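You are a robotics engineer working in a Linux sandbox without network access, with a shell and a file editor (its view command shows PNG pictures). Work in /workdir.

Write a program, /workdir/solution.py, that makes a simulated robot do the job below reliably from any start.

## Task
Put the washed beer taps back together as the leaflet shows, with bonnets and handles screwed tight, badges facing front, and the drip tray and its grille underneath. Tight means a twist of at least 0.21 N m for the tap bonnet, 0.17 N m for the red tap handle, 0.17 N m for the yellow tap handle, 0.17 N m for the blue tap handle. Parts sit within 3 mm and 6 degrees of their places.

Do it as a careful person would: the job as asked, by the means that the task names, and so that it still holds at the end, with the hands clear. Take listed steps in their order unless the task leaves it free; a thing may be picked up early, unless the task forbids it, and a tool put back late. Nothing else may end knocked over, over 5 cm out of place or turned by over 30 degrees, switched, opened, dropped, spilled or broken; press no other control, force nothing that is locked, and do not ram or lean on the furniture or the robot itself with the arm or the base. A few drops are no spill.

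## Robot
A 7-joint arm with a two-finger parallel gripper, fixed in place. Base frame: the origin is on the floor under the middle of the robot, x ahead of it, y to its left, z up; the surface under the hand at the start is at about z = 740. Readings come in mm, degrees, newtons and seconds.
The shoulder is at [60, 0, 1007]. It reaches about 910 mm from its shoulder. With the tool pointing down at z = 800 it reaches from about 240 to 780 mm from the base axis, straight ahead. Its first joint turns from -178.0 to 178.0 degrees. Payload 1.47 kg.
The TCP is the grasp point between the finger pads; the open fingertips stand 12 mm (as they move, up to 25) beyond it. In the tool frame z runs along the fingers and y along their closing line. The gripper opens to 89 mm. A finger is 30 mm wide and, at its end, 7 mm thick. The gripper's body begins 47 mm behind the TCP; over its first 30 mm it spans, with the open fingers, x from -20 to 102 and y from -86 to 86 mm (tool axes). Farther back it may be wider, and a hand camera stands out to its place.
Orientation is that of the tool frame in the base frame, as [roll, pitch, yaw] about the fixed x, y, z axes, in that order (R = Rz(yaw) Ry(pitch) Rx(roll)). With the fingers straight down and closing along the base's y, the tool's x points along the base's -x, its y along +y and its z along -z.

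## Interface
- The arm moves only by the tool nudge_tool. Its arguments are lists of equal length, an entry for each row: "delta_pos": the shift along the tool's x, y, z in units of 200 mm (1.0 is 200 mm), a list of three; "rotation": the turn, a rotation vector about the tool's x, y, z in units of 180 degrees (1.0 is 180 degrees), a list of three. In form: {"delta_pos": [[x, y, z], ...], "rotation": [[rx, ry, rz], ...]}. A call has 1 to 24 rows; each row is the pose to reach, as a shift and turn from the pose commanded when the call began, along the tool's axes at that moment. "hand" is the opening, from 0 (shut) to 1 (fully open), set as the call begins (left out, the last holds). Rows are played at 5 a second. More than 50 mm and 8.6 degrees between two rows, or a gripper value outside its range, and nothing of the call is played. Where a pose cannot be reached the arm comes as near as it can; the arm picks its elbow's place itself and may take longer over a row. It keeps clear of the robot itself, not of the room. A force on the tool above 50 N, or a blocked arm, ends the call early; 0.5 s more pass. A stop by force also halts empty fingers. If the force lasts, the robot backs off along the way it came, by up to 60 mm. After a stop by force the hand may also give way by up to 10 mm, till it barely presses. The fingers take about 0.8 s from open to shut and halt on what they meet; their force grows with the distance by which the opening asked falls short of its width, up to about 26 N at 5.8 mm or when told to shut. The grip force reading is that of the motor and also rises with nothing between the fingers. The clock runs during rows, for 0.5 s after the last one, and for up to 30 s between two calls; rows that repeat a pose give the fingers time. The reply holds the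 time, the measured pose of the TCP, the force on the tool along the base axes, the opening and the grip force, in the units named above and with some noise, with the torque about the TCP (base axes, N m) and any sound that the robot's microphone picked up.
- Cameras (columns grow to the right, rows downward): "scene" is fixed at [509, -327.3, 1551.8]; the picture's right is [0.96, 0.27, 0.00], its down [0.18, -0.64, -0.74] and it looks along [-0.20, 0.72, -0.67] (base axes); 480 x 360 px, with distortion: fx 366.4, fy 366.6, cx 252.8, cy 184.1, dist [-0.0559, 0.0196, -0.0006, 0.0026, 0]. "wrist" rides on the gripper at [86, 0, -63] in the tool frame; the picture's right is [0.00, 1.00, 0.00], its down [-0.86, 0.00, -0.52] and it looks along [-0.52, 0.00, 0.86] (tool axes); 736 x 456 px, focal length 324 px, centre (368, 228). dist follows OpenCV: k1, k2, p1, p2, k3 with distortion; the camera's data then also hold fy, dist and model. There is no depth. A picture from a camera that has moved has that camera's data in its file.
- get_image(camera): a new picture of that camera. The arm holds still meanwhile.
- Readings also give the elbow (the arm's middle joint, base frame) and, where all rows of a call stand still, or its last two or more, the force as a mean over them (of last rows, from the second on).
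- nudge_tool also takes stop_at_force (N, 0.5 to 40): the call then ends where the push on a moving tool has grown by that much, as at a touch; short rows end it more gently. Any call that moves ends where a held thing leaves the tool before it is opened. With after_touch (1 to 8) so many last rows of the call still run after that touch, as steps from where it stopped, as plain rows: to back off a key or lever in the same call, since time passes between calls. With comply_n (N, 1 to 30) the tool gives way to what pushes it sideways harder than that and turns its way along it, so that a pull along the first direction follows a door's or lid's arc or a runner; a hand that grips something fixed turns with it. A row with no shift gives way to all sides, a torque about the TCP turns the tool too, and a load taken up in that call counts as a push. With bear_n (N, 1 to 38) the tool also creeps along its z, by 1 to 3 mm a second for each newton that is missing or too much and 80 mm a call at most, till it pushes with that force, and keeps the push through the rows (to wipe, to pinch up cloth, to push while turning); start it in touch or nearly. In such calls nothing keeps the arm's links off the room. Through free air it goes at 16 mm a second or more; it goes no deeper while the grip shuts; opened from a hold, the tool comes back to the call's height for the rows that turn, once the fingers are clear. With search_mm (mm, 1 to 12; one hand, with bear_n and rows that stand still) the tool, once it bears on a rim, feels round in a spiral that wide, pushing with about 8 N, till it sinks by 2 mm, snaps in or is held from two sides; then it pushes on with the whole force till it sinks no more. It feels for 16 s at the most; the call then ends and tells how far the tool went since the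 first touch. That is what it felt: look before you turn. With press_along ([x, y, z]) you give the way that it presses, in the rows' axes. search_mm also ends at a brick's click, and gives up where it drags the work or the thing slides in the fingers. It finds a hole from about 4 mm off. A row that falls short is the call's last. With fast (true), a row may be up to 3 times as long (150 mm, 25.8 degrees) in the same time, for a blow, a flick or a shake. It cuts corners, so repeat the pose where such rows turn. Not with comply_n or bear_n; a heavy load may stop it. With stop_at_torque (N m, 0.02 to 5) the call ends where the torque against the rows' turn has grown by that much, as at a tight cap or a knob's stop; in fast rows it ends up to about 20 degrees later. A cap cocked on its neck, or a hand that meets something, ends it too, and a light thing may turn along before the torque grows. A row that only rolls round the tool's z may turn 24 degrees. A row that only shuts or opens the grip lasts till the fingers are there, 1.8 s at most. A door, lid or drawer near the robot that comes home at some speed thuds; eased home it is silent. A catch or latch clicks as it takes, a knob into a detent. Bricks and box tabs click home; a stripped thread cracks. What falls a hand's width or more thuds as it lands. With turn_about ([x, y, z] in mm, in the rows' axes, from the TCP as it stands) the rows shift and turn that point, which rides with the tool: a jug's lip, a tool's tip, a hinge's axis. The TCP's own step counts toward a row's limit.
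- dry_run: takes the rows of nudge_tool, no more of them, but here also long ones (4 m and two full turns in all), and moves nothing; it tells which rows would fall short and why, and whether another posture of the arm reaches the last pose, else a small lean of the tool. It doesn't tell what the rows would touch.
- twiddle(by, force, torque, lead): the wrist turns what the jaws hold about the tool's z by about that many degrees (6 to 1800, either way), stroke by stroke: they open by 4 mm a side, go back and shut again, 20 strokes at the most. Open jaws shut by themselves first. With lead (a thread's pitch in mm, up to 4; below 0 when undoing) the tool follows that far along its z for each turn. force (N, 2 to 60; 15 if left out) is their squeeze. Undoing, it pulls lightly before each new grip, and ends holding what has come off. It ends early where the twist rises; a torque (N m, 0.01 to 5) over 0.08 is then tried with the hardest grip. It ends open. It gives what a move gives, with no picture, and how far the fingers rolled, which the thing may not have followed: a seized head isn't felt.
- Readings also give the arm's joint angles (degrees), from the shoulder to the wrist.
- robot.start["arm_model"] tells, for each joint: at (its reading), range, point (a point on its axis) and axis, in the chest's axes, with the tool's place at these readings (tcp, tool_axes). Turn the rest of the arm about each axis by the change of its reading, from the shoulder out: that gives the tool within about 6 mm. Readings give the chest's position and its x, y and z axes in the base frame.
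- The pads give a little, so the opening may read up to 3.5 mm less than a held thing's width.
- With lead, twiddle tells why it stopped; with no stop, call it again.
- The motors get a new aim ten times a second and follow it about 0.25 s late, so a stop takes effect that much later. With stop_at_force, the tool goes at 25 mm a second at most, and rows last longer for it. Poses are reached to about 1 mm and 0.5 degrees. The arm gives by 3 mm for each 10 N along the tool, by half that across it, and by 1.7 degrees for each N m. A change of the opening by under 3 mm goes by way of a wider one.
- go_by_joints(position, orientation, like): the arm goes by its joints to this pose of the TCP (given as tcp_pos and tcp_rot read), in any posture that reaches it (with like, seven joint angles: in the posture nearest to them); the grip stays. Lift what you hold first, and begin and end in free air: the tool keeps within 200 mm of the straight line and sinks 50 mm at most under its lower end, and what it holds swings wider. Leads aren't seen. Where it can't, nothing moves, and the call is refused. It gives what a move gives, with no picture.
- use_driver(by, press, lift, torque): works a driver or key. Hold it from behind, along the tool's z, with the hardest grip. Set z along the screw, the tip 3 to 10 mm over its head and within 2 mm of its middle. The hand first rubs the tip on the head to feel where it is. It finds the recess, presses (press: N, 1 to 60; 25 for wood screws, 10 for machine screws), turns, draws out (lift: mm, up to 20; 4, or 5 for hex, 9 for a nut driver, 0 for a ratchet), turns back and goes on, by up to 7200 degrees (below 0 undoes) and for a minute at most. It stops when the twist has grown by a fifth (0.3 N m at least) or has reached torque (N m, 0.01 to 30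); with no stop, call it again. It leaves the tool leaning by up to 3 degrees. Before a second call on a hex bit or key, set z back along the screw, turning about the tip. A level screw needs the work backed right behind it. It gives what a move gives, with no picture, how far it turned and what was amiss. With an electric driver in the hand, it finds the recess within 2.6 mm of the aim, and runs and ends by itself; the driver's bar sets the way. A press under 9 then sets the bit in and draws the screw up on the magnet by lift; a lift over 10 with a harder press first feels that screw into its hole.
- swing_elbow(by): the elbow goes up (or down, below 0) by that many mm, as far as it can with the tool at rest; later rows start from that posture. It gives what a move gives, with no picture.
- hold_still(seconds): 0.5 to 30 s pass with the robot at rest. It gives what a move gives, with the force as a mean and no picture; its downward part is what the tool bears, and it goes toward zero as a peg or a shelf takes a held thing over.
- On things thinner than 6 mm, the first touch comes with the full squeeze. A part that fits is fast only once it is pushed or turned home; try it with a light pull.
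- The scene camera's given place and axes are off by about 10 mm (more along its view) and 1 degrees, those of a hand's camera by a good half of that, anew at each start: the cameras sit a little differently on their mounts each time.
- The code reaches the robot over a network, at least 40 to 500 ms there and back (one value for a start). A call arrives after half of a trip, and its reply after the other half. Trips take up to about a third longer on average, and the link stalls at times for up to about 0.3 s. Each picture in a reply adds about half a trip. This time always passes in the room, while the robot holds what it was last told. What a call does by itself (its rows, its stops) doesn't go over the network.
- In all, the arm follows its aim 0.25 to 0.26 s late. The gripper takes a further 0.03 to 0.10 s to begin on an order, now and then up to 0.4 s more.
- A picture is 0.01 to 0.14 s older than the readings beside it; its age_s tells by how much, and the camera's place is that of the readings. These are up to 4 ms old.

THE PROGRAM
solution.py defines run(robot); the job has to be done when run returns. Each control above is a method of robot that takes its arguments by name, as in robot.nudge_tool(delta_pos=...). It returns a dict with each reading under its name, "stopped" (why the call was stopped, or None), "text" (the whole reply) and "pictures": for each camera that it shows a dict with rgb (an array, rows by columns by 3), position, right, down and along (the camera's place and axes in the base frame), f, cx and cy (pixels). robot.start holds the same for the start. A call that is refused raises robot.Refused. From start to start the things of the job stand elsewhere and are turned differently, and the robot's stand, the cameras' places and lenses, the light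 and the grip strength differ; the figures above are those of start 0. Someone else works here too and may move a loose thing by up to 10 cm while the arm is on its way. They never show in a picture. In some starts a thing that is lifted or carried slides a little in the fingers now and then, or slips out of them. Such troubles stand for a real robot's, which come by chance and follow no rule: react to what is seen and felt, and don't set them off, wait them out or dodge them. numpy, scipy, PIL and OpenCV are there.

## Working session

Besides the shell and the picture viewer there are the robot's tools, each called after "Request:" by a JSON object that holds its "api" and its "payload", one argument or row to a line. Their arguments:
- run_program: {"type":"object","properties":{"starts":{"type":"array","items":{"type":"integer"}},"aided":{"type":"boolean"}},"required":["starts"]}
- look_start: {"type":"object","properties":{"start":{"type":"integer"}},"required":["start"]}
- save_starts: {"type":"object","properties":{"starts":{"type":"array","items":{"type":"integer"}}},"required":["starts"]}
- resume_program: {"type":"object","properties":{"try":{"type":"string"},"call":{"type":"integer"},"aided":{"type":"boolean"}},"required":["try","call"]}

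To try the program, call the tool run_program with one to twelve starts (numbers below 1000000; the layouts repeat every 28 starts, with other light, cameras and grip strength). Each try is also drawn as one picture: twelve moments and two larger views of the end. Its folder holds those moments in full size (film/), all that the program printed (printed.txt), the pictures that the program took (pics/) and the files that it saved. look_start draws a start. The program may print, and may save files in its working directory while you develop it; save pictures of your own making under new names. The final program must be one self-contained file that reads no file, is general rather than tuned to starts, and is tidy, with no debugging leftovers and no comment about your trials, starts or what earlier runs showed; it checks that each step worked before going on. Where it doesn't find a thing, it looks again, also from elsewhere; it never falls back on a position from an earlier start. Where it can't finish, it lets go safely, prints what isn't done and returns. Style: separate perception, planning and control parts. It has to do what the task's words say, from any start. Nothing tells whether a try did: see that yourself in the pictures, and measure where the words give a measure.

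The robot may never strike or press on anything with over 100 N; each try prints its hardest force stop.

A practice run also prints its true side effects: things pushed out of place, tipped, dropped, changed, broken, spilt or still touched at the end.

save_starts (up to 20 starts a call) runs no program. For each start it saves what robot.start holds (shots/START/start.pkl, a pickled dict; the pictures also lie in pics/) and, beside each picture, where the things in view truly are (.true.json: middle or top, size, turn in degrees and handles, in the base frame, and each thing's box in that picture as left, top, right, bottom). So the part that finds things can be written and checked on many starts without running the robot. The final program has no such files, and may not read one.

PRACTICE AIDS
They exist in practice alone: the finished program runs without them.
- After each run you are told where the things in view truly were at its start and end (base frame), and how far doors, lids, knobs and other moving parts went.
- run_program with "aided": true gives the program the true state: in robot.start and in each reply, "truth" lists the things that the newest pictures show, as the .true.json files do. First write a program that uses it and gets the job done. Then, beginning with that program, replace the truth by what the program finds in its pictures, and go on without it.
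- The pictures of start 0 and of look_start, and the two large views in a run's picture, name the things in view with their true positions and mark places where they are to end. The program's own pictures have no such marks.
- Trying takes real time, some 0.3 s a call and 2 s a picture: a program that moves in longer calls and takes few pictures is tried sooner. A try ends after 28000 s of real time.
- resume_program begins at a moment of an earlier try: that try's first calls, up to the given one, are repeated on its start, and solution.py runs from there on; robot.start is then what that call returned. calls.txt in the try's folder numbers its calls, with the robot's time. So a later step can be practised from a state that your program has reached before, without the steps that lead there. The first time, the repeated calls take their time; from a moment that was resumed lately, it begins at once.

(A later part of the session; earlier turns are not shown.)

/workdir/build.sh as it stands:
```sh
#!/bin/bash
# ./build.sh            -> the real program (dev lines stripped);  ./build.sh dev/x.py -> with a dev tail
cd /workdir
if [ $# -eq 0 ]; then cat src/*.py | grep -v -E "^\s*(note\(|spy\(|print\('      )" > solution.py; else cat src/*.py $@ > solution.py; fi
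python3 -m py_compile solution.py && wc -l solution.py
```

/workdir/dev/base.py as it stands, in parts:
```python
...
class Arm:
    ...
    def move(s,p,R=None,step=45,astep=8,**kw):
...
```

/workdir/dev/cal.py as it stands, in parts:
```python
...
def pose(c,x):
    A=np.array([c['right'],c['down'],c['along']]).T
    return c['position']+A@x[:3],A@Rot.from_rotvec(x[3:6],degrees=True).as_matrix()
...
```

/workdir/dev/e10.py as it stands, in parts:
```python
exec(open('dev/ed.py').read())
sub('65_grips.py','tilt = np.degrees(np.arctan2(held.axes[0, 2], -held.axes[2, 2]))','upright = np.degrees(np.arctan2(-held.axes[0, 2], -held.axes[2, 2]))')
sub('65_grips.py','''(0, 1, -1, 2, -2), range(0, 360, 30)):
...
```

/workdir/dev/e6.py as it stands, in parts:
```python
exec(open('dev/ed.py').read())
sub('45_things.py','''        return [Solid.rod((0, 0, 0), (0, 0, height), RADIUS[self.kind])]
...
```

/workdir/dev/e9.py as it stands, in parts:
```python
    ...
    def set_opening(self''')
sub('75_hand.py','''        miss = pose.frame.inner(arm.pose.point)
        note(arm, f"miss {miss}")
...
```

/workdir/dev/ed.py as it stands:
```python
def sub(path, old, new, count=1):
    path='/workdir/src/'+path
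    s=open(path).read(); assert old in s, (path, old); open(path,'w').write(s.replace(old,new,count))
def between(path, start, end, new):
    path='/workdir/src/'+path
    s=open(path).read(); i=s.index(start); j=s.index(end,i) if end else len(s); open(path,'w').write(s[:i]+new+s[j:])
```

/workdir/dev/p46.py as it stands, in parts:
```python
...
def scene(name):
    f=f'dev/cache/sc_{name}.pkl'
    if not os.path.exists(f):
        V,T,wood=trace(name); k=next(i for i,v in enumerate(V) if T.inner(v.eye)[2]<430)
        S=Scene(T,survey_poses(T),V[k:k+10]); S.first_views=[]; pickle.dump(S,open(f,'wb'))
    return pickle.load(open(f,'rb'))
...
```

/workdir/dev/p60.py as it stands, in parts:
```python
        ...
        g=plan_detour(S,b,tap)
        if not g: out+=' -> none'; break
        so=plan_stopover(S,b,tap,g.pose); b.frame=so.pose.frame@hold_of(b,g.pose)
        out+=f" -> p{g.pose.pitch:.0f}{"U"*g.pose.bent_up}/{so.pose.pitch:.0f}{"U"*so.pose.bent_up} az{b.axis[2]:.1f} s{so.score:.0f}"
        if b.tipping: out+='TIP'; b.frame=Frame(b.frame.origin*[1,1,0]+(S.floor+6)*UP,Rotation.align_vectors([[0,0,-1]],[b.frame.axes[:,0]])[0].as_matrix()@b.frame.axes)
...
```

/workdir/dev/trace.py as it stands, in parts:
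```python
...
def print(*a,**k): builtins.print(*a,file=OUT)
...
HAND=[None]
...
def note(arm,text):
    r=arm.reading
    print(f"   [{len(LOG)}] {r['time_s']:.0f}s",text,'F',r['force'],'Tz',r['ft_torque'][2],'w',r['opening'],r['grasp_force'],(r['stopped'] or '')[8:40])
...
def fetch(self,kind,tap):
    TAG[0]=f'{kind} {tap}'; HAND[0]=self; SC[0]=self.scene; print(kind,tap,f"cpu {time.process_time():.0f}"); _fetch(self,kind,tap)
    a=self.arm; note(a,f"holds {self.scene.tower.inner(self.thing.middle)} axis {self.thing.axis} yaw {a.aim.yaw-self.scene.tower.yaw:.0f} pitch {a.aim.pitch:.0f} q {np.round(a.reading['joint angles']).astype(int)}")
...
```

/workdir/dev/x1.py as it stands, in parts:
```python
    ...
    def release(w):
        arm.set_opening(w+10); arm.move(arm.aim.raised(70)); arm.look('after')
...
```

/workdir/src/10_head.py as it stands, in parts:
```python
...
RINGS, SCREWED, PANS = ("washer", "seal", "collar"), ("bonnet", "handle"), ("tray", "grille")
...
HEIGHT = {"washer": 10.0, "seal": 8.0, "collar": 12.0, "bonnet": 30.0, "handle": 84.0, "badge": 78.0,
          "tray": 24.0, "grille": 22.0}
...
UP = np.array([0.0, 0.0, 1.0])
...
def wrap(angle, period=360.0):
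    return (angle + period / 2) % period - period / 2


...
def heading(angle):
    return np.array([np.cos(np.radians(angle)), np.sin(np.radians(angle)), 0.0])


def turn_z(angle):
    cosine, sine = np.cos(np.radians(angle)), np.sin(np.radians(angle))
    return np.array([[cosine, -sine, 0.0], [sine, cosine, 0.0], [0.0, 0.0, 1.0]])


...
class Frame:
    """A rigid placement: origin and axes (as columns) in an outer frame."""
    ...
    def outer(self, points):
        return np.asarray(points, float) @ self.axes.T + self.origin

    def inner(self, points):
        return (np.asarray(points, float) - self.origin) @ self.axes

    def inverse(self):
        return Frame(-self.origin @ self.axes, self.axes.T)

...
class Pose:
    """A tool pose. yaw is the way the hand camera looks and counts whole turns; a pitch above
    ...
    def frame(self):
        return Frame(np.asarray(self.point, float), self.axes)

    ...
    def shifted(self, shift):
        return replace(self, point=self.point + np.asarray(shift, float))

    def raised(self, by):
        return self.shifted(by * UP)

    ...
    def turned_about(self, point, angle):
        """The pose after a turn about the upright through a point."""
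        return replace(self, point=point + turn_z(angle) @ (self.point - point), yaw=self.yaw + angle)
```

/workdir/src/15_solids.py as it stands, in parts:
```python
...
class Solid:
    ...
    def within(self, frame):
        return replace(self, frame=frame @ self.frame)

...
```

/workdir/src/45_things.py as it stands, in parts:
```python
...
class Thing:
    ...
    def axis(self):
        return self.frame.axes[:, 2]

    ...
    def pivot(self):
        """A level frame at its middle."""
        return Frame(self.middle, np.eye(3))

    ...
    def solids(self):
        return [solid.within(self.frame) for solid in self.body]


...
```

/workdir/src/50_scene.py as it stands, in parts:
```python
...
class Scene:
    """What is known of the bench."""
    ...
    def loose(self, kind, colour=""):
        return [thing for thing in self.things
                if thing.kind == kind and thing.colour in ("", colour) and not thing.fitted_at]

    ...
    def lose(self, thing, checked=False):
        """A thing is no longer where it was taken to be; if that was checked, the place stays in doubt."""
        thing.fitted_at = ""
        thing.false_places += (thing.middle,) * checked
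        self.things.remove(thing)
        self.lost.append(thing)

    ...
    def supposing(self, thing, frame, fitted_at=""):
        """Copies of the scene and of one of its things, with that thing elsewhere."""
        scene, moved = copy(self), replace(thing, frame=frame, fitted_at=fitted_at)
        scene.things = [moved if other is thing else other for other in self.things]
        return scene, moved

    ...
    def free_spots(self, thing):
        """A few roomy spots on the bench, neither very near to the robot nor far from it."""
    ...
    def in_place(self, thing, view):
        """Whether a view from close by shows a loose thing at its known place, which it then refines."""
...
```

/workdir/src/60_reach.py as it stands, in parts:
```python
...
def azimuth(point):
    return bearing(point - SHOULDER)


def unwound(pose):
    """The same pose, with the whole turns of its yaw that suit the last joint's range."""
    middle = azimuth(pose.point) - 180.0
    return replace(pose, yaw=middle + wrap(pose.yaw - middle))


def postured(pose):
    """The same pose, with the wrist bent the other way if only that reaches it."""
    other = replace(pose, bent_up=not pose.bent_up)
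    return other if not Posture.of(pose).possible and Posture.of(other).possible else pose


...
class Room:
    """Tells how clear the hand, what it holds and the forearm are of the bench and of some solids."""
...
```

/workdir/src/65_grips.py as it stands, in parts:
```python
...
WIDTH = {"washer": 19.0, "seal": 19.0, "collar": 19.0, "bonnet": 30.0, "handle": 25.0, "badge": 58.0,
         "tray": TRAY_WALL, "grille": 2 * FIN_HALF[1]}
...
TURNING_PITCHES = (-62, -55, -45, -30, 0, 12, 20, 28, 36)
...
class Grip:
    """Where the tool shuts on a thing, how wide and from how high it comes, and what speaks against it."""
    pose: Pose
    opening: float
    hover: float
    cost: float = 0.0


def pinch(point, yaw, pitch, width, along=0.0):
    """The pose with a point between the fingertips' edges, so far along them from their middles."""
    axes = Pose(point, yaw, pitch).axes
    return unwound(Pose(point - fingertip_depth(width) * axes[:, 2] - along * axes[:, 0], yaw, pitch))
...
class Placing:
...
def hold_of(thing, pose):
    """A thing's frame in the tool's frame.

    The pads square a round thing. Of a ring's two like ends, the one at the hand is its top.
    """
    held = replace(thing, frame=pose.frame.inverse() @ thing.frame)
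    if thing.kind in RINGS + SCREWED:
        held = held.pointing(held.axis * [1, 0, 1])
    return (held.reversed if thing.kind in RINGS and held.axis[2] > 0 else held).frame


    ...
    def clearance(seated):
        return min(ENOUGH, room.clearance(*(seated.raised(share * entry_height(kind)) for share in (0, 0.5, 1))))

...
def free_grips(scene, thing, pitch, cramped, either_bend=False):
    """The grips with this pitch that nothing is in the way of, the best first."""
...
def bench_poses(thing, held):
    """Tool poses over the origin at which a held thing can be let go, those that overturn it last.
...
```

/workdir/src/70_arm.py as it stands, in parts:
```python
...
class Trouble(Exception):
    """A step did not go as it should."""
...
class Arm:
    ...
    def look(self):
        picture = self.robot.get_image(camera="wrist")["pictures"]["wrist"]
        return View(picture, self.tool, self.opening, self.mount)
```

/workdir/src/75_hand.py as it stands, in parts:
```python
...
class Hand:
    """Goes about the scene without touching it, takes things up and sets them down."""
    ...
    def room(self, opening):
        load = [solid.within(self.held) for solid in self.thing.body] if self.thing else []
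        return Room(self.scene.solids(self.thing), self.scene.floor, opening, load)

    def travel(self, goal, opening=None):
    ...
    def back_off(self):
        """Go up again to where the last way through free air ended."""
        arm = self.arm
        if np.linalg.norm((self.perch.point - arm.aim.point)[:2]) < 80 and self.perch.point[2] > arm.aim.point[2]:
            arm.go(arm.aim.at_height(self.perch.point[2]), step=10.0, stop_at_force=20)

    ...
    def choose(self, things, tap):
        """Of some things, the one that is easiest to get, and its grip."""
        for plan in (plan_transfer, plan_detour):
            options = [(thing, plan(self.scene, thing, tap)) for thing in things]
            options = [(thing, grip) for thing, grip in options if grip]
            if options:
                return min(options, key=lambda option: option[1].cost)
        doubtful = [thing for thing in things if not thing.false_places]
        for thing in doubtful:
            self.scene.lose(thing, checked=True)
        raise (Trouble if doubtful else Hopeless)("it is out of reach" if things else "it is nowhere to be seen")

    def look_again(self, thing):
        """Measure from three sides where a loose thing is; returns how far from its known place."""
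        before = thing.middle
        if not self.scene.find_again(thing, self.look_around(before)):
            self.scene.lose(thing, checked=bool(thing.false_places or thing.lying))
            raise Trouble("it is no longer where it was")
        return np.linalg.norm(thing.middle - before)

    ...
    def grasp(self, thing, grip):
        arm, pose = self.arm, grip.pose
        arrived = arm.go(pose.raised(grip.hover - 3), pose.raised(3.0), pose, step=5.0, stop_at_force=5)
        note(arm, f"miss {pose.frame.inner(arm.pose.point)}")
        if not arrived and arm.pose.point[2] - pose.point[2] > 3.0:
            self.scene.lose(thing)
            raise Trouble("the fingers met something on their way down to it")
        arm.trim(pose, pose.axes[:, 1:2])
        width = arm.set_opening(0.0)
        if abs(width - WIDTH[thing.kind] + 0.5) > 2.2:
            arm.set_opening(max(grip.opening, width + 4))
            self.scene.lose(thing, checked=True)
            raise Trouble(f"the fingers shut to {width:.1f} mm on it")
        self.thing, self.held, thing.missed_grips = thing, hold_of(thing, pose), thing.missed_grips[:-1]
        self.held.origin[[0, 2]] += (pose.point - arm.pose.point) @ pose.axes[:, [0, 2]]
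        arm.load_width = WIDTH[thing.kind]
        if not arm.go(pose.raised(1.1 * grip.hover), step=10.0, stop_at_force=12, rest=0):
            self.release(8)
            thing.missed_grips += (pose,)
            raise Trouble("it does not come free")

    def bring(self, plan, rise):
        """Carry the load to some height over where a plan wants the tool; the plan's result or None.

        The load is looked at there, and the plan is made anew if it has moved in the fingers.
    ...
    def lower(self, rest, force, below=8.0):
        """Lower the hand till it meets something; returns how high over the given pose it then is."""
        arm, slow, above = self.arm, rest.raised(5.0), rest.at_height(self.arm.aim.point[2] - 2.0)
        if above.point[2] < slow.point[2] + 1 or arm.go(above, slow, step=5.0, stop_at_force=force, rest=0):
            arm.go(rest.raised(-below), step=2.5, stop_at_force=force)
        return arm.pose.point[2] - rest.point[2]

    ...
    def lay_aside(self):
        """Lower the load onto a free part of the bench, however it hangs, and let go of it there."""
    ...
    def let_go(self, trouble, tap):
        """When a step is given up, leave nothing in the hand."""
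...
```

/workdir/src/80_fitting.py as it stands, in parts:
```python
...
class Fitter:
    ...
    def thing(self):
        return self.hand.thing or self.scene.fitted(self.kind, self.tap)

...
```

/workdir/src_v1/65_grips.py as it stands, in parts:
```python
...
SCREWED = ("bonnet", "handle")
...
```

```bash
cd /workdir; python3 - <<'EOF'
exec(open('dev/ed.py').read())
s=open('src/65_grips.py').read().rstrip('\n')+'''


def plan_clearing(scene, thing, _tap):
    """A rough grip for taking a thing that has rolled into a tight place into the open, or None."""
    if not thing.lying or thing.kind not in RINGS + SCREWED:
        return None
    options, long = [], thing.kind == "handle"
    for shift, turn in product((15, 30, 45) if long else [0], [0] if long else range(15, 180, 15)):
        change = thing.pivot @ Frame(-shift * thing.axis, turn_z(turn)) @ thing.pivot.inverse()
        supposed = scene.supposing(thing, change @ thing.frame)
        across = np.abs(heading(turn)) @ (WIDTH[thing.kind], HEIGHT[thing.kind], 0)
        options += [replace(grip, cost=grip.cost + 0.05 * abs(wrap(turn, 90)) + 0.05 * shift, rough=True)
                    for cramped, pitch in product((False, True), TURNING_PITCHES)
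                    for grip in free_grips(*supposed, pitch, cramped, either_bend=True) if grip.opening > across + 6]
    return min(options, key=lambda grip: grip.cost, default=None)


'''
open('src/65_grips.py','w').write(s)
sub('65_grips.py','''    """Where the tool shuts on a thing, how wide and from how high it comes, and what speaks against it."""
    pose: Pose
    opening: float
    hover: float
    cost: float = 0.0
''','''    """Where the tool shuts on a thing, how wide and from how high it comes, and what speaks against it.

    After a rough grip, it is not known how the thing sits in the fingers.
    """
    pose: Pose
    opening: float
    hover: float
    cost: float = 0.0
    rough: bool = False
''')
sub('65_grips.py','''    if thing.kind in RINGS + SCREWED:
        held = held.pointing''','''    if thing.kind in RINGS + SCREWED and abs(held.axis[1]) < 0.9:
        held = held.pointing''')
sub('75_hand.py','(plan_transfer, plan_detour)','(plan_transfer, plan_detour, plan_clearing)')
sub('75_hand.py','''        if abs(width - WIDTH[thing.kind] + 0.5) > 2.2:
''','''        if abs(width - WIDTH[thing.kind] + 0.5) > (13.0 if grip.rough else 2.2):
''')
sub('75_hand.py','''        arm.load_width = WIDTH[thing.kind]
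''','''        arm.load_width = width
''')
sub('75_hand.py','''            raise Trouble("it does not come free")
''','''            raise Trouble("it does not come free")
        if grip.rough:
            self.lay_aside()
            raise Trouble("it had to be taken into the open first")
''')
s=open('dev/p60.py').read()
s=s.replace("""        if not g: out+=' -> none'; break
""","""        if not g:
            g=plan_clearing(S,b,tap); ok=bool(g); out+=f' -> ROUGH p{g.pose.pitch:.0f} c{g.cost:.0f}' if g else ' -> none'; break
""")
open('dev/p60.py','w').write(s)
EOF
(timeout 300 python3 dev/p60.py 21 40 bonnet,seal,handle,collar,bonnet > v/b11.txt 2>&1 &) ; timeout 300 python3 dev/p60.py 22 60 handle,washer,bonnet > v/b12.txt 2>&1; sleep 10; cat v/b11.txt v/b12.txt | cut -c1-170 | grep -E "FAIL|ROUGH|Err|s-10"; cat v/b1?.txt | wc -l
```

```text
FAIL start155  bonnet red    (34,-88,5) ax [-1.   0.2  0. ] -> none 2s
FAIL start167  seal   red    (-4,49,5) ax [1.  0.2 0. ] -> none 3s
OK   start165  collar blue   (-61,-278,0) ax [0.7 0.7 0. ] -> ROUGH p-0 c2 3s
OK   start147  seal   red    (-255,-232,0) ax [-0.8  0.6  0. ] -> ROUGH p-30 c1 3s
OK   start4    bonnet blue   (-147,84,5) ax [-0.7  0.7  0. ] -> ROUGH p-30 c9 3s
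FAIL start4    collar yellow (-19,-56,5) ax [0. 0. 1.] -> none 5s
OK   start155  seal   red    (-143,-236,0) ax [-0.8  0.6  0. ] -> ROUGH p-0 c7 3s
FAIL start4    collar blue   (-236,-127,0) ax [-0.3  1.   0. ] -> none 3s
FAIL start147  seal   yellow (12,73,5) ax [-0.9  0.4  0. ] -> none 2s
FAIL start147  seal   red    (-241,62,0) ax [1.  0.2 0. ] -> none 3s
FAIL start147  washer red    (-42,-90,5) ax [1. 0. 0.] -> none 2s
OK   start176  bonnet yellow (-105,-73,5) ax [-0.7 -0.7  0. ] -> ROUGH p-62 c10 3s
FAIL start159  washer blue   (39,-25,5) ax [-1.   0.2  0. ] -> none 2s
OK   start159  handle blue   (-152,-188,0) ax [0.7 0.7 0.1] -> ROUGH p-0 c4 1s
OK   start147  washer red    (-203,14,0) ax [-1.   0.2  0. ] -> ROUGH p36 c10 2s
FAIL start147  washer red    (-44,114,5) ax [0.5 0.9 0. ] -> none 2s
OK   start147  washer yellow (-85,-287,0) ax [0.8 0.6 0. ] -> ROUGH p12 c2 3s
OK   start160  washer yellow (-25,124,5) ax [0.7 0.7 0. ] -> ROUGH p28 c13 2s
OK   start165  washer red    (-173,94,0) ax [0.5 0.9 0. ] -> ROUGH p-45 c9 3s
OK   start176  washer blue   (-94,-29,5) ax [0.1 1.  0. ] -> ROUGH p-55 c9 3s
100
```

```bash
cd /workdir; cat > dev/x8.py <<'EOF'

# ---- dev experiment: put parts into awkward poses on purpose, then let the normal code recover ----
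RNG=[None]; FORCE=[0]; NORACK=[False]
def lay(hand,thing,tap,want,spots=None):
    arm,scene,rng=hand.arm,hand.scene,RNG[0]
    pitches=(28,36,-62,-55) if thing.kind=='badge' else (-62,)
    for pitch in pitches:
      for grip in free_grips(scene,thing,pitch,False,thing.lying)[:4]:
        held=hold_of(thing,grip.pose); room=Room(scene.solids(thing),scene.floor,WIDTH[thing.kind]+8,[s.within(held) for s in thing.body] if spots else [])
        tools=[t for t in bench_poses(thing,held) if want(replace(thing,frame=t.frame@held))]
        rests=[postured(unwound(t.shifted(s).turned_about(s,azimuth(s)-180+y))) for t in tools for s in spots or scene.free_spots(thing)[:2] for y in range(0,360,15)]
        rests=[r for r in rests if room.clearance(r.raised(3),r.raised(20),r.raised(40))>1]
        if rests:
            rest=rests[rng.integers(len(rests))]
            hand.travel(grip.pose.raised(grip.hover),grip.opening)
            if not scene.in_place(thing,arm.look()) and not thing.lying: print('SETUP not in place'); return False
            hand.grasp(thing,grip); hand.travel(rest.raised(35)); h=hand.lower(rest,5,below=25); hand.release(8); hand.back_off()
            thing.frame=rest.frame@held
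            note(arm,f'SETUP {thing.name} at {scene.tower.inner(thing.middle)} axis {thing.axis} pitch {pitch}/{rest.pitch:.0f} up {rest.bent_up} h {h:.1f}')
            return True
    print('SETUP impossible',thing.name); return False
def toss(hand,kind,tap):
    arm,scene=hand.arm,hand.scene
    hand.fetch(kind,tap); thing=hand.thing; spot=scene.free_spots(thing)[0]
    hand.travel(Pose(spot+75*UP,azimuth(spot)-180+RNG[0].uniform(-120,120),25.0)); hand.release(10); arm.move(arm.aim.raised(60)); hand.perch=arm.aim
    note(arm,f'SETUP tipped {thing.name}'); scene.lose(thing)
_pt,_pd,_fs,_do=plan_transfer,plan_detour,Scene.free_slots,do_step
def plan_transfer(s,t,tap): return None if FORCE[0] is t else _pt(s,t,tap)
def plan_detour(s,t,tap):
    if FORCE[0] is t: return None
    t0=time.process_time(); g=_pd(s,t,tap); print('   DETOUR',t.name,t.axis,t.overturned,g and (round(g.pose.pitch),g.pose.bent_up,round(g.cost)),f'{time.process_time()-t0:.0f}s'); return g
Scene.free_slots=lambda s,b:[] if NORACK[0] else _fs(s,b)
_la=Hand.lay_aside
def lay_aside(self): FORCE[0]=0; note(self.arm,'LAY ASIDE'); _la(self)
Hand.lay_aside=lay_aside
_sd=Hand.set_down
def set_down(self,tap):
    t=self.thing
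    try: _sd(self,tap)
    finally: note(self.arm,f'SET DOWN {self.scene.tower.inner(t.middle)} axis {t.axis}')
Hand.set_down=set_down
DONE=set()
def do_step(hand,kind,tap):
    scene,arm=hand.scene,hand.arm; HAND[0]=hand
    if RNG[0] is None: RNG[0]=np.random.default_rng(int(abs(scene.tower.origin[0])*100))
    rng=RNG[0]; NORACK[0]=False
    if (kind,tap) not in DONE and scene.loose(kind,tap):
        DONE.add((kind,tap)); thing=scene.loose(kind,tap)[0]; TAG[0]='setup'
        plate=[scene.tower.outer((x,y,4.8)) for x in (-135,-100) for y in (-50,0,40)]
        try:
            if kind=='badge' and tap!='yellow': toss(hand,kind,tap); NORACK[0]=tap=='red'
            elif tap=='red' and kind in ('washer','collar'):
                if lay(hand,thing,tap,(lambda r:r.lying) if kind=='collar' else (lambda r:True),plate if kind=='washer' else None):
                    scene.lose(thing); FORCE[0]=thing if kind=='collar' else 0
            elif tap=='red' and kind=='bonnet':
                mode=rng.integers(3)
                if lay(hand,thing,tap,lambda r:r.lying,plate if mode==0 else None):
                    if mode==1: hand.look_again(thing); lay(hand,thing,tap,lambda r:r.overturned)
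                    scene.lose(thing); FORCE[0]=thing if mode==2 else 0
            elif tap=='red' and kind=='handle':
                if lay(hand,thing,tap,lambda r:r.lying): scene.lose(thing)
        except (Trouble,arm.robot.Refused) as e:
            note(arm,f'SETUP failed {e}'); hand.let_go(e,tap)
    return _do(hand,kind,tap)
EOF
./build.sh dev/trace.py dev/x8.py; cat dev/bad.sh
```

```text
2858 solution.py
#!/bin/bash
# bad.sh RUN START : only the unusual lines
grep -E "TROUBLE|catches|sighting|novelties|found|again|in fingers|inspect|SOUND|Not done|All parts|CRASH|Error|^[a-z]+ [a-z]+ cpu|grille end|pushed" runs/$1_start$2/log.txt | sed -E 's/ +/ /g; s/ F \[[^]]*\]//; s/ in row [0-9]+: the.*//; s/ Tz -?[0-9.]+//; s/np.float64//g; s/array//g' | awk '/ cpu /{h=$0; next} {if(h){print h; h=""} print}' | cut -c1-${3:-150}
```

Request:
{"api": "run_program", "payload": {
  "starts": [4,143,147,155,159,160,165,176],
  "aided": true
}}

```text
start 4: the program ran to its end; ended at 2622 s after 1172 calls; force stops 0; side effects: none; picture: runs/036_start4/film.png
truly, at the start (base frame, mm): ball washer middle [586.0, 25.0, 745.0], turned -134.0 degrees; seal ring middle [483.0, -241.0, 744.0], turned -79.0 degrees; brass collar middle [393.0, -87.0, 746.0], turned -58.0 degrees; red badge middle [484.0, 431.0, 785.0], turned -85.0 degrees; ball washer middle [620.0, -247.0, 745.0], turned 50.0 degrees; seal ring middle [307.0, -71.0, 744.0], turned 168.0 degrees; brass collar middle [466.0, -5.0, 746.0], turned -122.0 degrees; yellow badge middle [564.0, 438.0, 785.0], turned -85.0 degrees; ball washer middle [413.0, -134.0, 745.0], turned 43.0 degrees; seal ring middle [419.0, -20.0, 744.0], turned 40.0 degrees; brass collar middle [435.0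, -223.0, 746.0], turned -151.0 degrees; blue badge middle [405.0, 425.0, 785.0], turned -85.0 degrees; drip tray middle [383.0, 160.0, 752.0], turned -88.0 degrees; drip grille middle [652.0, -103.0, 751.0], turned -90.0 degrees; tap bonnet middle [546.0, -23.0, 755.0], turned 55.0 degrees; red tap handle middle [410.0, 344.0, 796.0], turned 147.0 degrees
truly, at the end (base frame, mm): brass collar middle [554.0, 165.0, 977.0], turned -60.0 degrees; red badge middle [484.0, -173.0, 746.0], turned -86.0 degrees; brass collar middle [553.0, 242.0, 977.0], turned -130.0 degrees; yellow badge middle [625.0, 165.0, 993.0], turned -90.0 degrees; brass collar middle [554.0, 89.0, 977.0], turned -151.0 degrees; drip tray middle [519.0, 165.0, 757.0], turned -90.0 degrees; drip grille middle [519.0, 165.0, 770.0], turned -90.0 degrees; tap bonnet middle [553.0, 241.0, 956.0], turned -165.0 degrees; red tap handle middle [553.0, 241.0, 1025.0], turned 41.0 degrees; tap bonnet middle [553.0, 89.0, 956.0], turned 58.0 degrees; yellow tap handle middle [553.0, 165.0, 1025.0], turned 121.0 degrees; tap bonnet middle [553.0, 165.0, 956.0], turned -174.0 degrees; blue tap handle middle [553.0, 89.0, 1025.0], turned 63.0 degrees; handle rest middle [422.0, 326.0, 754.0], turned -88.0 degrees; badge rest middle [485.0, 431.0, 750.0], turned 5.0 degrees

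start 143: the program ran to its end; ended at 1463 s after 726 calls; force stops 0; side effects: none; picture: runs/036_start143/film.png
truly, at the start (base frame, mm): ball washer middle [542.0, -84.0, 745.0], turned -173.0 degrees; seal ring middle [474.0, -53.0, 744.0], turned 55.0 degrees; brass collar middle [404.0, -179.0, 746.0], turned -22.0 degrees; red badge middle [556.0, 417.0, 785.0], turned -84.0 degrees; ball washer middle [503.0, -139.0, 745.0], turned 13.0 degrees; seal ring middle [589.0, -307.0, 744.0], turned -68.0 degrees; brass collar middle [511.0, 241.0, 746.0], turned 2.0 degrees; yellow badge middle [636.0, 426.0, 785.0], turned -84.0 degrees; ball washer middle [607.0, -55.0, 745.0], turned -107.0 degrees; seal ring middle [558.0, -233.0, 744.0], turned 132.0 degrees; brass collar middle [425.0, -107.0, 746.0], turned 114.0 degrees; blue badge middle [477.0, 408.0, 785.0], turned -84.0 degrees; drip tray middle [485.0, 98.0, 752.0], turned -103.0 degrees; drip grille middle [752.0, -153.0, 751.0], turned -90.0 degrees; tap bonnet middle [669.0, -30.0, 755.0], turned 92.0 degrees; red tap handle middle [564.0, 319.0, 796.0], turned 92.0 degrees
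truly, at the end (base frame, mm): brass collar middle [654.0, 40.0, 977.0], turned -18.0 degrees; red badge middle [725.0, 192.0, 993.0], turned -90.0 degrees; brass collar middle [653.0, 115.0, 977.0], turned 10.0 degrees; yellow badge middle [725.0, 116.0, 993.0], turned -90.0 degrees; brass collar middle [653.0, 192.0, 977.0], turned 110.0 degrees; blue badge middle [725.0, 39.0, 993.0], turned -90.0 degrees; drip tray middle [618.0, 115.0, 757.0], turned -90.0 degrees; drip grille middle [619.0, 116.0, 770.0], turned -90.0 degrees; tap bonnet middle [653.0, 191.0, 956.0], turned 95.0 degrees; red tap handle middle [653.0, 191.0, 1025.0], turned -22.0 degrees; tap bonnet middle [653.0, 115.0, 956.0], turned 53.0 degrees; yellow tap handle middle [653.0, 115.0, 1025.0], turned 175.0 degrees; tap bonnet middle [653.0, 39.0, 956.0], turned 138.0 degrees; blue tap handle middle [653.0, 39.0, 1025.0], turned 68.0 degrees; handle rest middle [564.0, 319.0, 754.0], turned -88.0 degrees; badge rest middle [556.0, 417.0, 750.0], turned 7.0 degrees

start 147: the program ran to its end; ended at 3267 s after 1356 calls; force stops 0; side effects: none; picture: runs/036_start147/film.png
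truly, at the start (base frame, mm): ball washer middle [373.0, -469.0, 745.0], turned 131.0 degrees; seal ring middle [140.0, -474.0, 744.0], turned 34.0 degrees; brass collar middle [238.0, -569.0, 746.0], turned -113.0 degrees; red badge middle [671.0, -102.0, 785.0], turned -137.0 degrees; ball washer middle [334.0, -485.0, 745.0], turned 94.0 degrees; seal ring middle [196.0, -520.0, 744.0], turned -116.0 degrees; brass collar middle [232.0, -426.0, 746.0], turned 124.0 degrees; yellow badge middle [726.0, -160.0, 785.0], turned -137.0 degrees; ball washer middle [371.0, -569.0, 745.0], turned 63.0 degrees; seal ring middle [222.0, -627.0, 744.0], turned -65.0 degrees; brass collar middle [342.0, -734.0, 746.0], turned -35.0 degrees; blue badge middle [616.0, -43.0, 785.0], turned -137.0 degrees; drip tray middle [374.0, -298.0, 752.0], turned -130.0 degrees; drip grille middle [440.0, -624.0, 751.0], turned -136.0 degrees; tap bonnet middle [411.0, -516.0, 755.0], turned -38.0 degrees; red tap handle middle [632.0, -246.0, 796.0], turned 13.0 degrees
truly, at the end (base frame, mm): brass collar middle [543.0, -380.0, 977.0], turned -115.0 degrees; red badge middle [648.0, -378.0, 993.0], turned -136.0 degrees; brass collar middle [490.0, -435.0, 977.0], turned 130.0 degrees; yellow badge middle [594.0, -431.0, 993.0], turned -135.0 degrees; brass collar middle [596.0, -327.0, 977.0], turned 4.0 degrees; blue badge middle [540.0, -485.0, 993.0], turned -136.0 degrees; drip tray middle [518.0, -357.0, 757.0], turned -135.0 degrees; drip grille middle [516.0, -355.0, 785.0], turned -132.0 degrees; tap bonnet middle [597.0, -327.0, 956.0], turned 53.0 degrees; red tap handle middle [597.0, -327.0, 1025.0], turned 67.0 degrees; tap bonnet middle [543.0, -381.0, 956.0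], turned 66.0 degrees; yellow tap handle middle [543.0, -381.0, 1025.0], turned 49.0 degrees; tap bonnet middle [489.0, -434.0, 956.0], turned 73.0 degrees; blue tap handle middle [567.0, -325.0, 770.0], turned 37.0 degrees; handle rest middle [634.0, -229.0, 754.0], turned -124.0 degrees; badge rest middle [670.0, -100.0, 750.0], turned -47.0 degrees

start 155: the program ran to its end; ended at 3692 s after 1683 calls; force stops 0; side effects: none; picture: runs/036_start155/film.png
truly, at the start (base frame, mm): ball washer middle [516.0, 253.0, 745.0], turned 29.0 degrees; seal ring middle [484.0, 442.0, 744.0], turned -64.0 degrees; brass collar middle [632.0, 284.0, 746.0], turned -127.0 degrees; red badge middle [154.0, 728.0, 785.0], turned -52.0 degrees; ball washer middle [373.0, 357.0, 745.0], turned 146.0 degrees; seal ring middle [422.0, 312.0, 744.0], turned -76.0 degrees; brass collar middle [440.0, 183.0, 746.0], turned 35.0 degrees; yellow badge middle [217.0, 777.0, 785.0], turned -52.0 degrees; ball washer middle [661.0, 229.0, 745.0], turned -18.0 degrees; seal ring middle [543.0, 312.0, 744.0], turned -41.0 degrees; brass collar middle [549.0, 153.0, 746.0], turned 38.0 degrees; blue badge middle [90.0, 679.0, 785.0], turned -52.0 degrees; drip tray middle [246.0, 436.0, 752.0], turned -36.0 degrees; drip grille middle [633.0, 444.0, 751.0], turned -46.0 degrees; tap bonnet middle [481.0, 343.0, 755.0], turned 123.0 degrees; red tap handle middle [196.0, 626.0, 796.0], turned 136.0 degrees
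truly, at the end (base frame, mm): brass collar middle [434.0, 490.0, 977.0], turned -124.0 degrees; red badge middle [448.0, 258.0, 746.0], turned -86.0 degrees; brass collar middle [380.0, 543.0, 977.0], turned 34.0 degrees; yellow badge middle [431.0, 594.0, 993.0], turned -45.0 degrees; brass collar middle [326.0, 597.0, 977.0], turned -169.0 degrees; blue badge middle [485.0, 540.0, 993.0], turned -45.0 degrees; drip tray middle [357.0, 519.0, 757.0], turned -45.0 degrees; drip grille middle [357.0, 521.0, 770.0], turned -45.0 degrees; tap bonnet middle [434.0, 489.0, 956.0], turned 117.0 degrees; red tap handle middle [327.0, 597.0, 1025.0], turned 54.0 degrees; tap bonnet middle [327.0, 597.0, 956.0], turned 106.0 degrees; yellow tap handle middle [380.0, 543.0, 1025.0], turned 115.0 degrees; tap bonnet middle [380.0, 543.0, 956.0], turned -126.0 degrees; blue tap handle middle [434.0, 489.0, 1025.0], turned 92.0 degrees; handle rest middle [196.0, 626.0, 754.0], turned -44.0 degrees; badge rest middle [151.0, 725.0, 750.0], turned 38.0 degrees

start 159: the program ran to its end; ended at 2161 s after 932 calls; force stops 0; side effects: none; picture: runs/036_start159/film.png
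truly, at the start (base frame, mm): ball washer middle [510.0, 205.0, 745.0], turned 63.0 degrees; seal ring middle [582.0, 224.0, 744.0], turned -88.0 degrees; brass collar middle [247.0, 232.0, 746.0], turned 126.0 degrees; red badge middle [117.0, 676.0, 785.0], turned -29.0 degrees; ball washer middle [402.0, 183.0, 745.0], turned -27.0 degrees; seal ring middle [454.0, 122.0, 744.0], turned 142.0 degrees; brass collar middle [644.0, 196.0, 746.0], turned 175.0 degrees; yellow badge middle [156.0, 746.0, 785.0], turned -29.0 degrees; ball washer middle [305.0, 180.0, 745.0], turned -150.0 degrees; seal ring middle [304.0, 275.0, 744.0], turned -67.0 degrees; brass collar middle [507.0, 130.0, 746.0], turned 28.0 degrees; blue badge middle [78.0, 606.0, 785.0], turned -29.0 degrees; drip tray middle [211.0, 377.0, 752.0], turned -47.0 degrees; drip grille middle [555.0, 367.0, 751.0], turned -42.0 degrees; tap bonnet middle [412.0, 322.0, 755.0], turned 131.0 degrees; red tap handle middle [119.0, 495.0, 796.0], turned -24.0 degrees
truly, at the end (base frame, mm): brass collar middle [363.0, 419.0, 977.0], turned 129.0 degrees; red badge middle [306.0, 577.0, 993.0], turned -45.0 degrees; brass collar middle [310.0, 473.0, 977.0], turned 177.0 degrees; yellow badge middle [361.0, 524.0, 993.0], turned -45.0 degrees; brass collar middle [256.0, 527.0, 977.0], turned -135.0 degrees; blue badge middle [414.0, 469.0, 993.0], turned -44.0 degrees; drip tray middle [285.0, 449.0, 757.0], turned -45.0 degrees; drip grille middle [285.0, 448.0, 770.0], turned -45.0 degrees; tap bonnet middle [256.0, 526.0, 956.0], turned -42.0 degrees; red tap handle middle [256.0, 526.0, 1025.0], turned -130.0 degrees; tap bonnet middle [310.0, 472.0, 956.0], turned 94.0 degrees; yellow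 tap handle middle [310.0, 472.0, 1025.0], turned 127.0 degrees; tap bonnet middle [363.0, 419.0, 956.0], turned 141.0 degrees; blue tap handle middle [363.0, 419.0, 1025.0], turned 109.0 degrees; handle rest middle [125.0, 515.0, 754.0], turned -46.0 degrees; badge rest middle [115.0, 673.0, 750.0], turned 61.0 degrees

start 160: the program ran to its end; ended at 3018 s after 1373 calls; force stops 0; side effects: none; picture: runs/036_start160/film.png
truly, at the start (base frame, mm): ball washer middle [696.0, 305.0, 745.0], turned -47.0 degrees; seal ring middle [586.0, 137.0, 744.0], turned 49.0 degrees; brass collar middle [649.0, 146.0, 746.0], turned 132.0 degrees; red badge middle [311.0, 717.0, 785.0], turned -47.0 degrees; ball washer middle [673.0, 188.0, 745.0], turned 7.0 degrees; seal ring middle [556.0, 375.0, 744.0], turned -59.0 degrees; brass collar middle [503.0, 187.0, 746.0], turned -36.0 degrees; yellow badge middle [369.0, 772.0, 785.0], turned -47.0 degrees; ball washer middle [582.0, 348.0, 745.0], turned -143.0 degrees; seal ring middle [557.0, 210.0, 744.0], turned -136.0 degrees; brass collar middle [614.0, 188.0, 746.0], turned 38.0 degrees; blue badge middle [252.0, 663.0, 785.0], turned -47.0 degrees; drip tray middle [383.0, 382.0, 752.0], turned -48.0 degrees; drip grille middle [750.0, 369.0, 751.0], turned -43.0 degrees; tap bonnet middle [604.0, 396.0, 755.0], turned 154.0 degrees; red tap handle middle [295.0, 554.0, 796.0], turned 128.0 degrees
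truly, at the end (base frame, mm): brass collar middle [540.0, 454.0, 977.0], turned 135.0 degrees; red badge middle [484.0, 612.0, 993.0], turned -46.0 degrees; brass collar middle [433.0, 561.0, 977.0], turned -30.0 degrees; yellow badge middle [537.0, 559.0, 993.0], turned -45.0 degrees; brass collar middle [487.0, 508.0, 977.0], turned 45.0 degrees; blue badge middle [591.0, 505.0, 993.0], turned -45.0 degrees; drip tray middle [462.0, 484.0, 757.0], turned 135.0 degrees; drip grille middle [462.0, 483.0, 770.0], turned -45.0 degrees; tap bonnet middle [433.0, 561.0, 956.0], turned -22.0 degrees; red tap handle middle [433.0, 561.0, 1025.0], turned 79.0 degrees; tap bonnet middle [540.0, 454.0, 956.0], turned 146.0 degrees; yellow tap handle middle [486.0, 508.0, 1025.0], turned 170.0 degrees; tap bonnet middle [486.0, 508.0, 956.0], turned 91.0 degrees; blue tap handle middle [540.0, 454.0, 1025.0], turned -157.0 degrees; handle rest middle [295.0, 554.0, 754.0], turned -52.0 degrees; badge rest middle [311.0, 717.0, 750.0], turned 43.0 degrees

start 165: the program ran to its end; ended at 1544 s after 690 calls; force stops 0; side effects: none; picture: runs/036_start165/film.png
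truly, at the start (base frame, mm): ball washer middle [478.0, 310.0, 745.0], turned -147.0 degrees; seal ring middle [336.0, 297.0, 744.0], turned 143.0 degrees; brass collar middle [416.0, 181.0, 746.0], turned -17.0 degrees; red badge middle [82.0, 629.0, 785.0], turned -47.0 degrees; ball washer middle [334.0, 240.0, 745.0], turned 147.0 degrees; seal ring middle [370.0, 164.0, 744.0], turned -174.0 degrees; brass collar middle [506.0, 564.0, 746.0], turned -18.0 degrees; yellow badge middle [141.0, 683.0, 785.0], turned -47.0 degrees; ball washer middle [626.0, 262.0, 745.0], turned 131.0 degrees; seal ring middle [417.0, 333.0, 744.0], turned 70.0 degrees; brass collar middle [534.0, 239.0, 746.0], turned -132.0 degrees; blue badge middle [24.0, 574.0, 785.0], turned -47.0 degrees; drip tray middle [226.0, 383.0, 752.0], turned -45.0 degrees; drip grille middle [609.0, 398.0, 751.0], turned -48.0 degrees; tap bonnet middle [451.0, 390.0, 755.0], turned 150.0 degrees; red tap handle middle [175.0, 597.0, 796.0], turned 134.0 degrees
truly, at the end (base frame, mm): brass collar middle [399.0, 454.0, 977.0], turned -15.0 degrees; red badge middle [342.0, 612.0, 993.0], turned -46.0 degrees; brass collar middle [292.0, 562.0, 977.0], turned 139.0 degrees; yellow badge middle [396.0, 559.0, 993.0], turned -45.0 degrees; brass collar middle [345.0, 508.0, 977.0], turned -130.0 degrees; blue badge middle [450.0, 505.0, 993.0], turned -45.0 degrees; drip tray middle [321.0, 483.0, 757.0], turned -45.0 degrees; drip grille middle [323.0, 483.0, 770.0], turned -45.0 degrees; tap bonnet middle [291.0, 561.0, 956.0], turned 43.0 degrees; red tap handle middle [291.0, 561.0, 1025.0], turned 156.0 degrees; tap bonnet middle [345.0, 508.0, 956.0], turned -107.0 degrees; yellow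 tap handle middle [345.0, 508.0, 1025.0], turned 129.0 degrees; tap bonnet middle [399.0, 454.0, 956.0], turned 172.0 degrees; blue tap handle middle [399.0, 454.0, 1025.0], turned 120.0 degrees; handle rest middle [175.0, 597.0, 754.0], turned -46.0 degrees; badge rest middle [83.0, 626.0, 750.0], turned 44.0 degrees

start 176: the program ran to its end; ended at 4021 s after 1782 calls; force stops 0; side effects: none; picture: runs/036_start176/film.png
truly, at the start (base frame, mm): ball washer middle [669.0, 205.0, 745.0], turned 62.0 degrees; seal ring middle [432.0, 329.0, 744.0], turned 47.0 degrees; brass collar middle [517.0, 232.0, 746.0], turned -129.0 degrees; red badge middle [136.0, 638.0, 785.0], turned -33.0 degrees; ball washer middle [384.0, 332.0, 745.0], turned 37.0 degrees; seal ring middle [634.0, 266.0, 744.0], turned -31.0 degrees; brass collar middle [476.0, 177.0, 746.0], turned -77.0 degrees; yellow badge middle [180.0, 705.0, 785.0], turned -33.0 degrees; ball washer middle [547.0, 258.0, 745.0], turned -147.0 degrees; seal ring middle [602.0, 108.0, 744.0], turned 132.0 degrees; brass collar middle [594.0, 218.0, 746.0], turned 36.0 degrees; blue badge middle [92.0, 571.0, 785.0], turned -33.0 degrees; drip tray middle [269.0, 431.0, 752.0], turned -36.0 degrees; drip grille middle [700.0, 365.0, 751.0], turned -49.0 degrees; tap bonnet middle [513.0, 374.0, 755.0], turned 107.0 degrees; red tap handle middle [335.0, 680.0, 796.0], turned 126.0 degrees
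truly, at the end (base frame, mm): brass collar middle [362.0, 561.0, 977.0], turned -174.0 degrees; red badge middle [413.0, 612.0, 993.0], turned -45.0 degrees; brass collar middle [416.0, 508.0, 977.0], turned -72.0 degrees; yellow badge middle [467.0, 559.0, 993.0], turned -45.0 degrees; brass collar middle [470.0, 454.0, 977.0], turned 34.0 degrees; blue badge middle [520.0, 505.0, 993.0], turned -46.0 degrees; drip tray middle [391.0, 484.0, 757.0], turned -45.0 degrees; drip grille middle [391.0, 486.0, 770.0], turned -45.0 degrees; tap bonnet middle [416.0, 508.0, 956.0], turned 34.0 degrees; red tap handle middle [362.0, 561.0, 1025.0], turned 147.0 degrees; tap bonnet middle [470.0, 454.0, 956.0], turned -176.0 degrees; yellow tap handle middle [416.0, 508.0, 1025.0], turned -129.0 degrees; tap bonnet middle [362.0, 561.0, 956.0], turned 26.0 degrees; blue tap handle middle [470.0, 454.0, 1025.0], turned -160.0 degrees; badge rest middle [136.0, 636.0, 750.0], turned 57.0 degrees; handle rest middle [336.0, 680.0, 754.0], turned -54.0 degrees
```

```bash
cd /workdir; cp dev/fallback_035.py solution.py; sed -i 's/grep -E "TROUBLE|/grep -E "SETUP|DETOUR|LAY ASIDE|SET DOWN|TROUBLE|/' dev/bad.sh; for s in 4 143 147 155 159 160 165 176; do echo "== $s: $(grep -c TROUBLE runs/036_start$s/log.txt) troubles; $(grep -E 'Not done|All parts|CRASH' runs/036_start$s/log.txt | tr '\n' ' ')"; done; dev/bad.sh 036 4 130 | grep -v -E "novelties|catches" | head -70
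```

```text
== 4: 9 troubles; Not done: the badge (red), because it is out of reach. Not done: the badge (blue), because it is out of reach. 
== 143: 2 troubles; All parts are in place, and the bonnets and handles are tight. 
== 147: 13 troubles; Not done: the handle (blue), because it is nowhere to be seen. Not done: the grille (holder), because it is out of reach. 
== 155: 8 troubles; Not done: the badge (red), because it is out of reach. 
== 159: 6 troubles; All parts are in place, and the bonnets and handles are tight. 
== 160: 11 troubles; All parts are in place, and the bonnets and handles are tight. 
== 165: 2 troubles; All parts are in place, and the bonnets and handles are tight. 
== 176: 19 troubles; All parts are in place, and the bonnets and handles are tight. 
badge red cpu 18
 [12] 79s SETUP tipped red badge w 68.0 0.2 
 sighting None 0.76
 sighting None 0.74
 sighting None 0.40
badge red cpu 49
 sighting None 0.43
 sighting None 0.76
 sighting None 0.35
 [70] 378s TROUBLE it is nowhere to be seen at [-111.9 260.2 170.6] w 88.6 0.2 
badge blue cpu 86
 [72] 411s SETUP tipped blue badge w 68.4 0.0 
 sighting (([-155.3, -339.7, 13.4]), ([-0.7, -0.7, 0. ]), True) 0.72
 [75] 422s found [-155.3 -339.7 13.4] axis [-0.7 -0.7 0. ] w 88.9 0.0 
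badge blue cpu 92
 again [-0. -0. 0.] 0.56
 in fingers ((20.0), (-3.0000000000000013)) 0.26 0.41
 [82] 494s inspect blue badge [0. 0. 0.2] support 0.21 w 65.5 0.0 
 [84] 516s inspect blue badge [ 0. 0. -0.1] support 0.16 w 89.0 0.1 
 [84] 516s TROUBLE it is not in its place at [-38.5 -81.8 341.7] w 89.0 0.1 
 sighting (([ -0. , -76. , 252.1]), ([0., 0., 1.]), True) 0.34
 sighting None 0.32
 sighting (([ 63.4, -49. , 8.3]), ([-0.4, 0.9, 0. ]), True) 0.75
 [103] 618s found [ 63.4 -49. 8.3] axis [-0.4 0.9 0. ] w 89.0 0.0 
badge blue cpu 115
 DETOUR blue badge [-0.4 0.9 0. ] False None 1s
 [103] 618s TROUBLE it is out of reach at [ 75.6 -84.1 250.3] w 89.0 0.0 
 sighting (([ 63.5, -48.9, 8.2]), ([-0.4, 0.9, 0. ]), True) 0.73
 sighting (([ 59.8, -53.5, 7.3]), ([0.1, 1. , 0. ]), True) 0.52
 sighting (([ 63.6, -48.8, 8.6]), ([-0.4, 0.9, 0. ]), True) 0.69
 sighting None 0.76
 sighting None 0.41
 sighting None 0.19
 sighting None 0.15
 sighting None 0.47
 sighting None 0.22
 sighting None 0.17
 [132] 809s found [ 63.5 -48.9 8.2] axis [-0.4 0.9 0. ] w 89.0 0.1 
badge blue cpu 175
 DETOUR blue badge [-0.4 0.9 0. ] False None 1s
 [132] 809s TROUBLE it is out of reach at [-193.9 254.6 170.1] w 89.0 0.1 
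collar yellow cpu 187
SETUP impossible washer
seal red cpu 191
 [168] 1328s SETUP bonnet at [-145. -345. 14.8] axis [ 0.4 -0.9 0. ] pitch -62/28 up False h 13.2 w 37.4 0.0 
 sighting (([-127.7, -335.2, 31.2]), ([ 0.4, -0.9, 0. ]), True) 0.50
 sighting (([-127.3, -334.3, 31.2]), ([ 0.4, -0.9, 0. ]), True) 0.46
 sighting None 0.36
 sighting None 0.37
 sighting None 0.17
 sighting None 0.32
 [196] 1466s found [-127.7 -335.2 31.2] axis [ 0.4 -0.9 0. ] w 88.2 0.2 
bonnet red cpu 220
 [197] 1489s LAY ASIDE w 29.6 27.6 
 [197] 1503s TROUBLE it had to be taken into the open first at [-145.6 -344.6 170.8] w 41.6 0.1 
 sighting (([-144.7, -345.4, 27.8]), ([-0.4, -0.9, 0. ]), True) 0.66
 [201] 1515s found [-144.7 -345.4 27.8] axis [-0.4 -0.9 0. ] w 88.8 0.0 
bonnet red cpu 226
 DETOUR bonnet [-0.4 -0.9 0. ] False (-45, False, 5) 0s
 again [-0.8 1.7 0. ] 0.50
 [206] 1566s SET DOWN [-145.8 -343.3 15. ] axis [ 0.9 -0.4 -0. ] w 88.7 0.0 
bonnet red cpu 228
 again [ 0.2 -0.3 0. ] 0.46
 [211] 1591s TROUBLE the fingers met something on their way down to it at [-138.8 -346.4 39.5] w 44.2 0.1
 sighting (([-143.6, -344.8, 27.3]), ([ 0.9, -0.4, 0. ]), True) 0.66
 [215] 1606s found [-143.6 -344.8 27.3] axis [ 0.9 -0.4 0. ] w 88.8 0.0 
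bonnet red cpu 232
SETUP impossible collar
handle yellow cpu 234
 [228] 1843s SETUP red handle at [-130. -270. 12.3] axis [ 0.5 -0.9 0. ] pitch -62/28 up False h 6.5 w 32.8 0.1 
```

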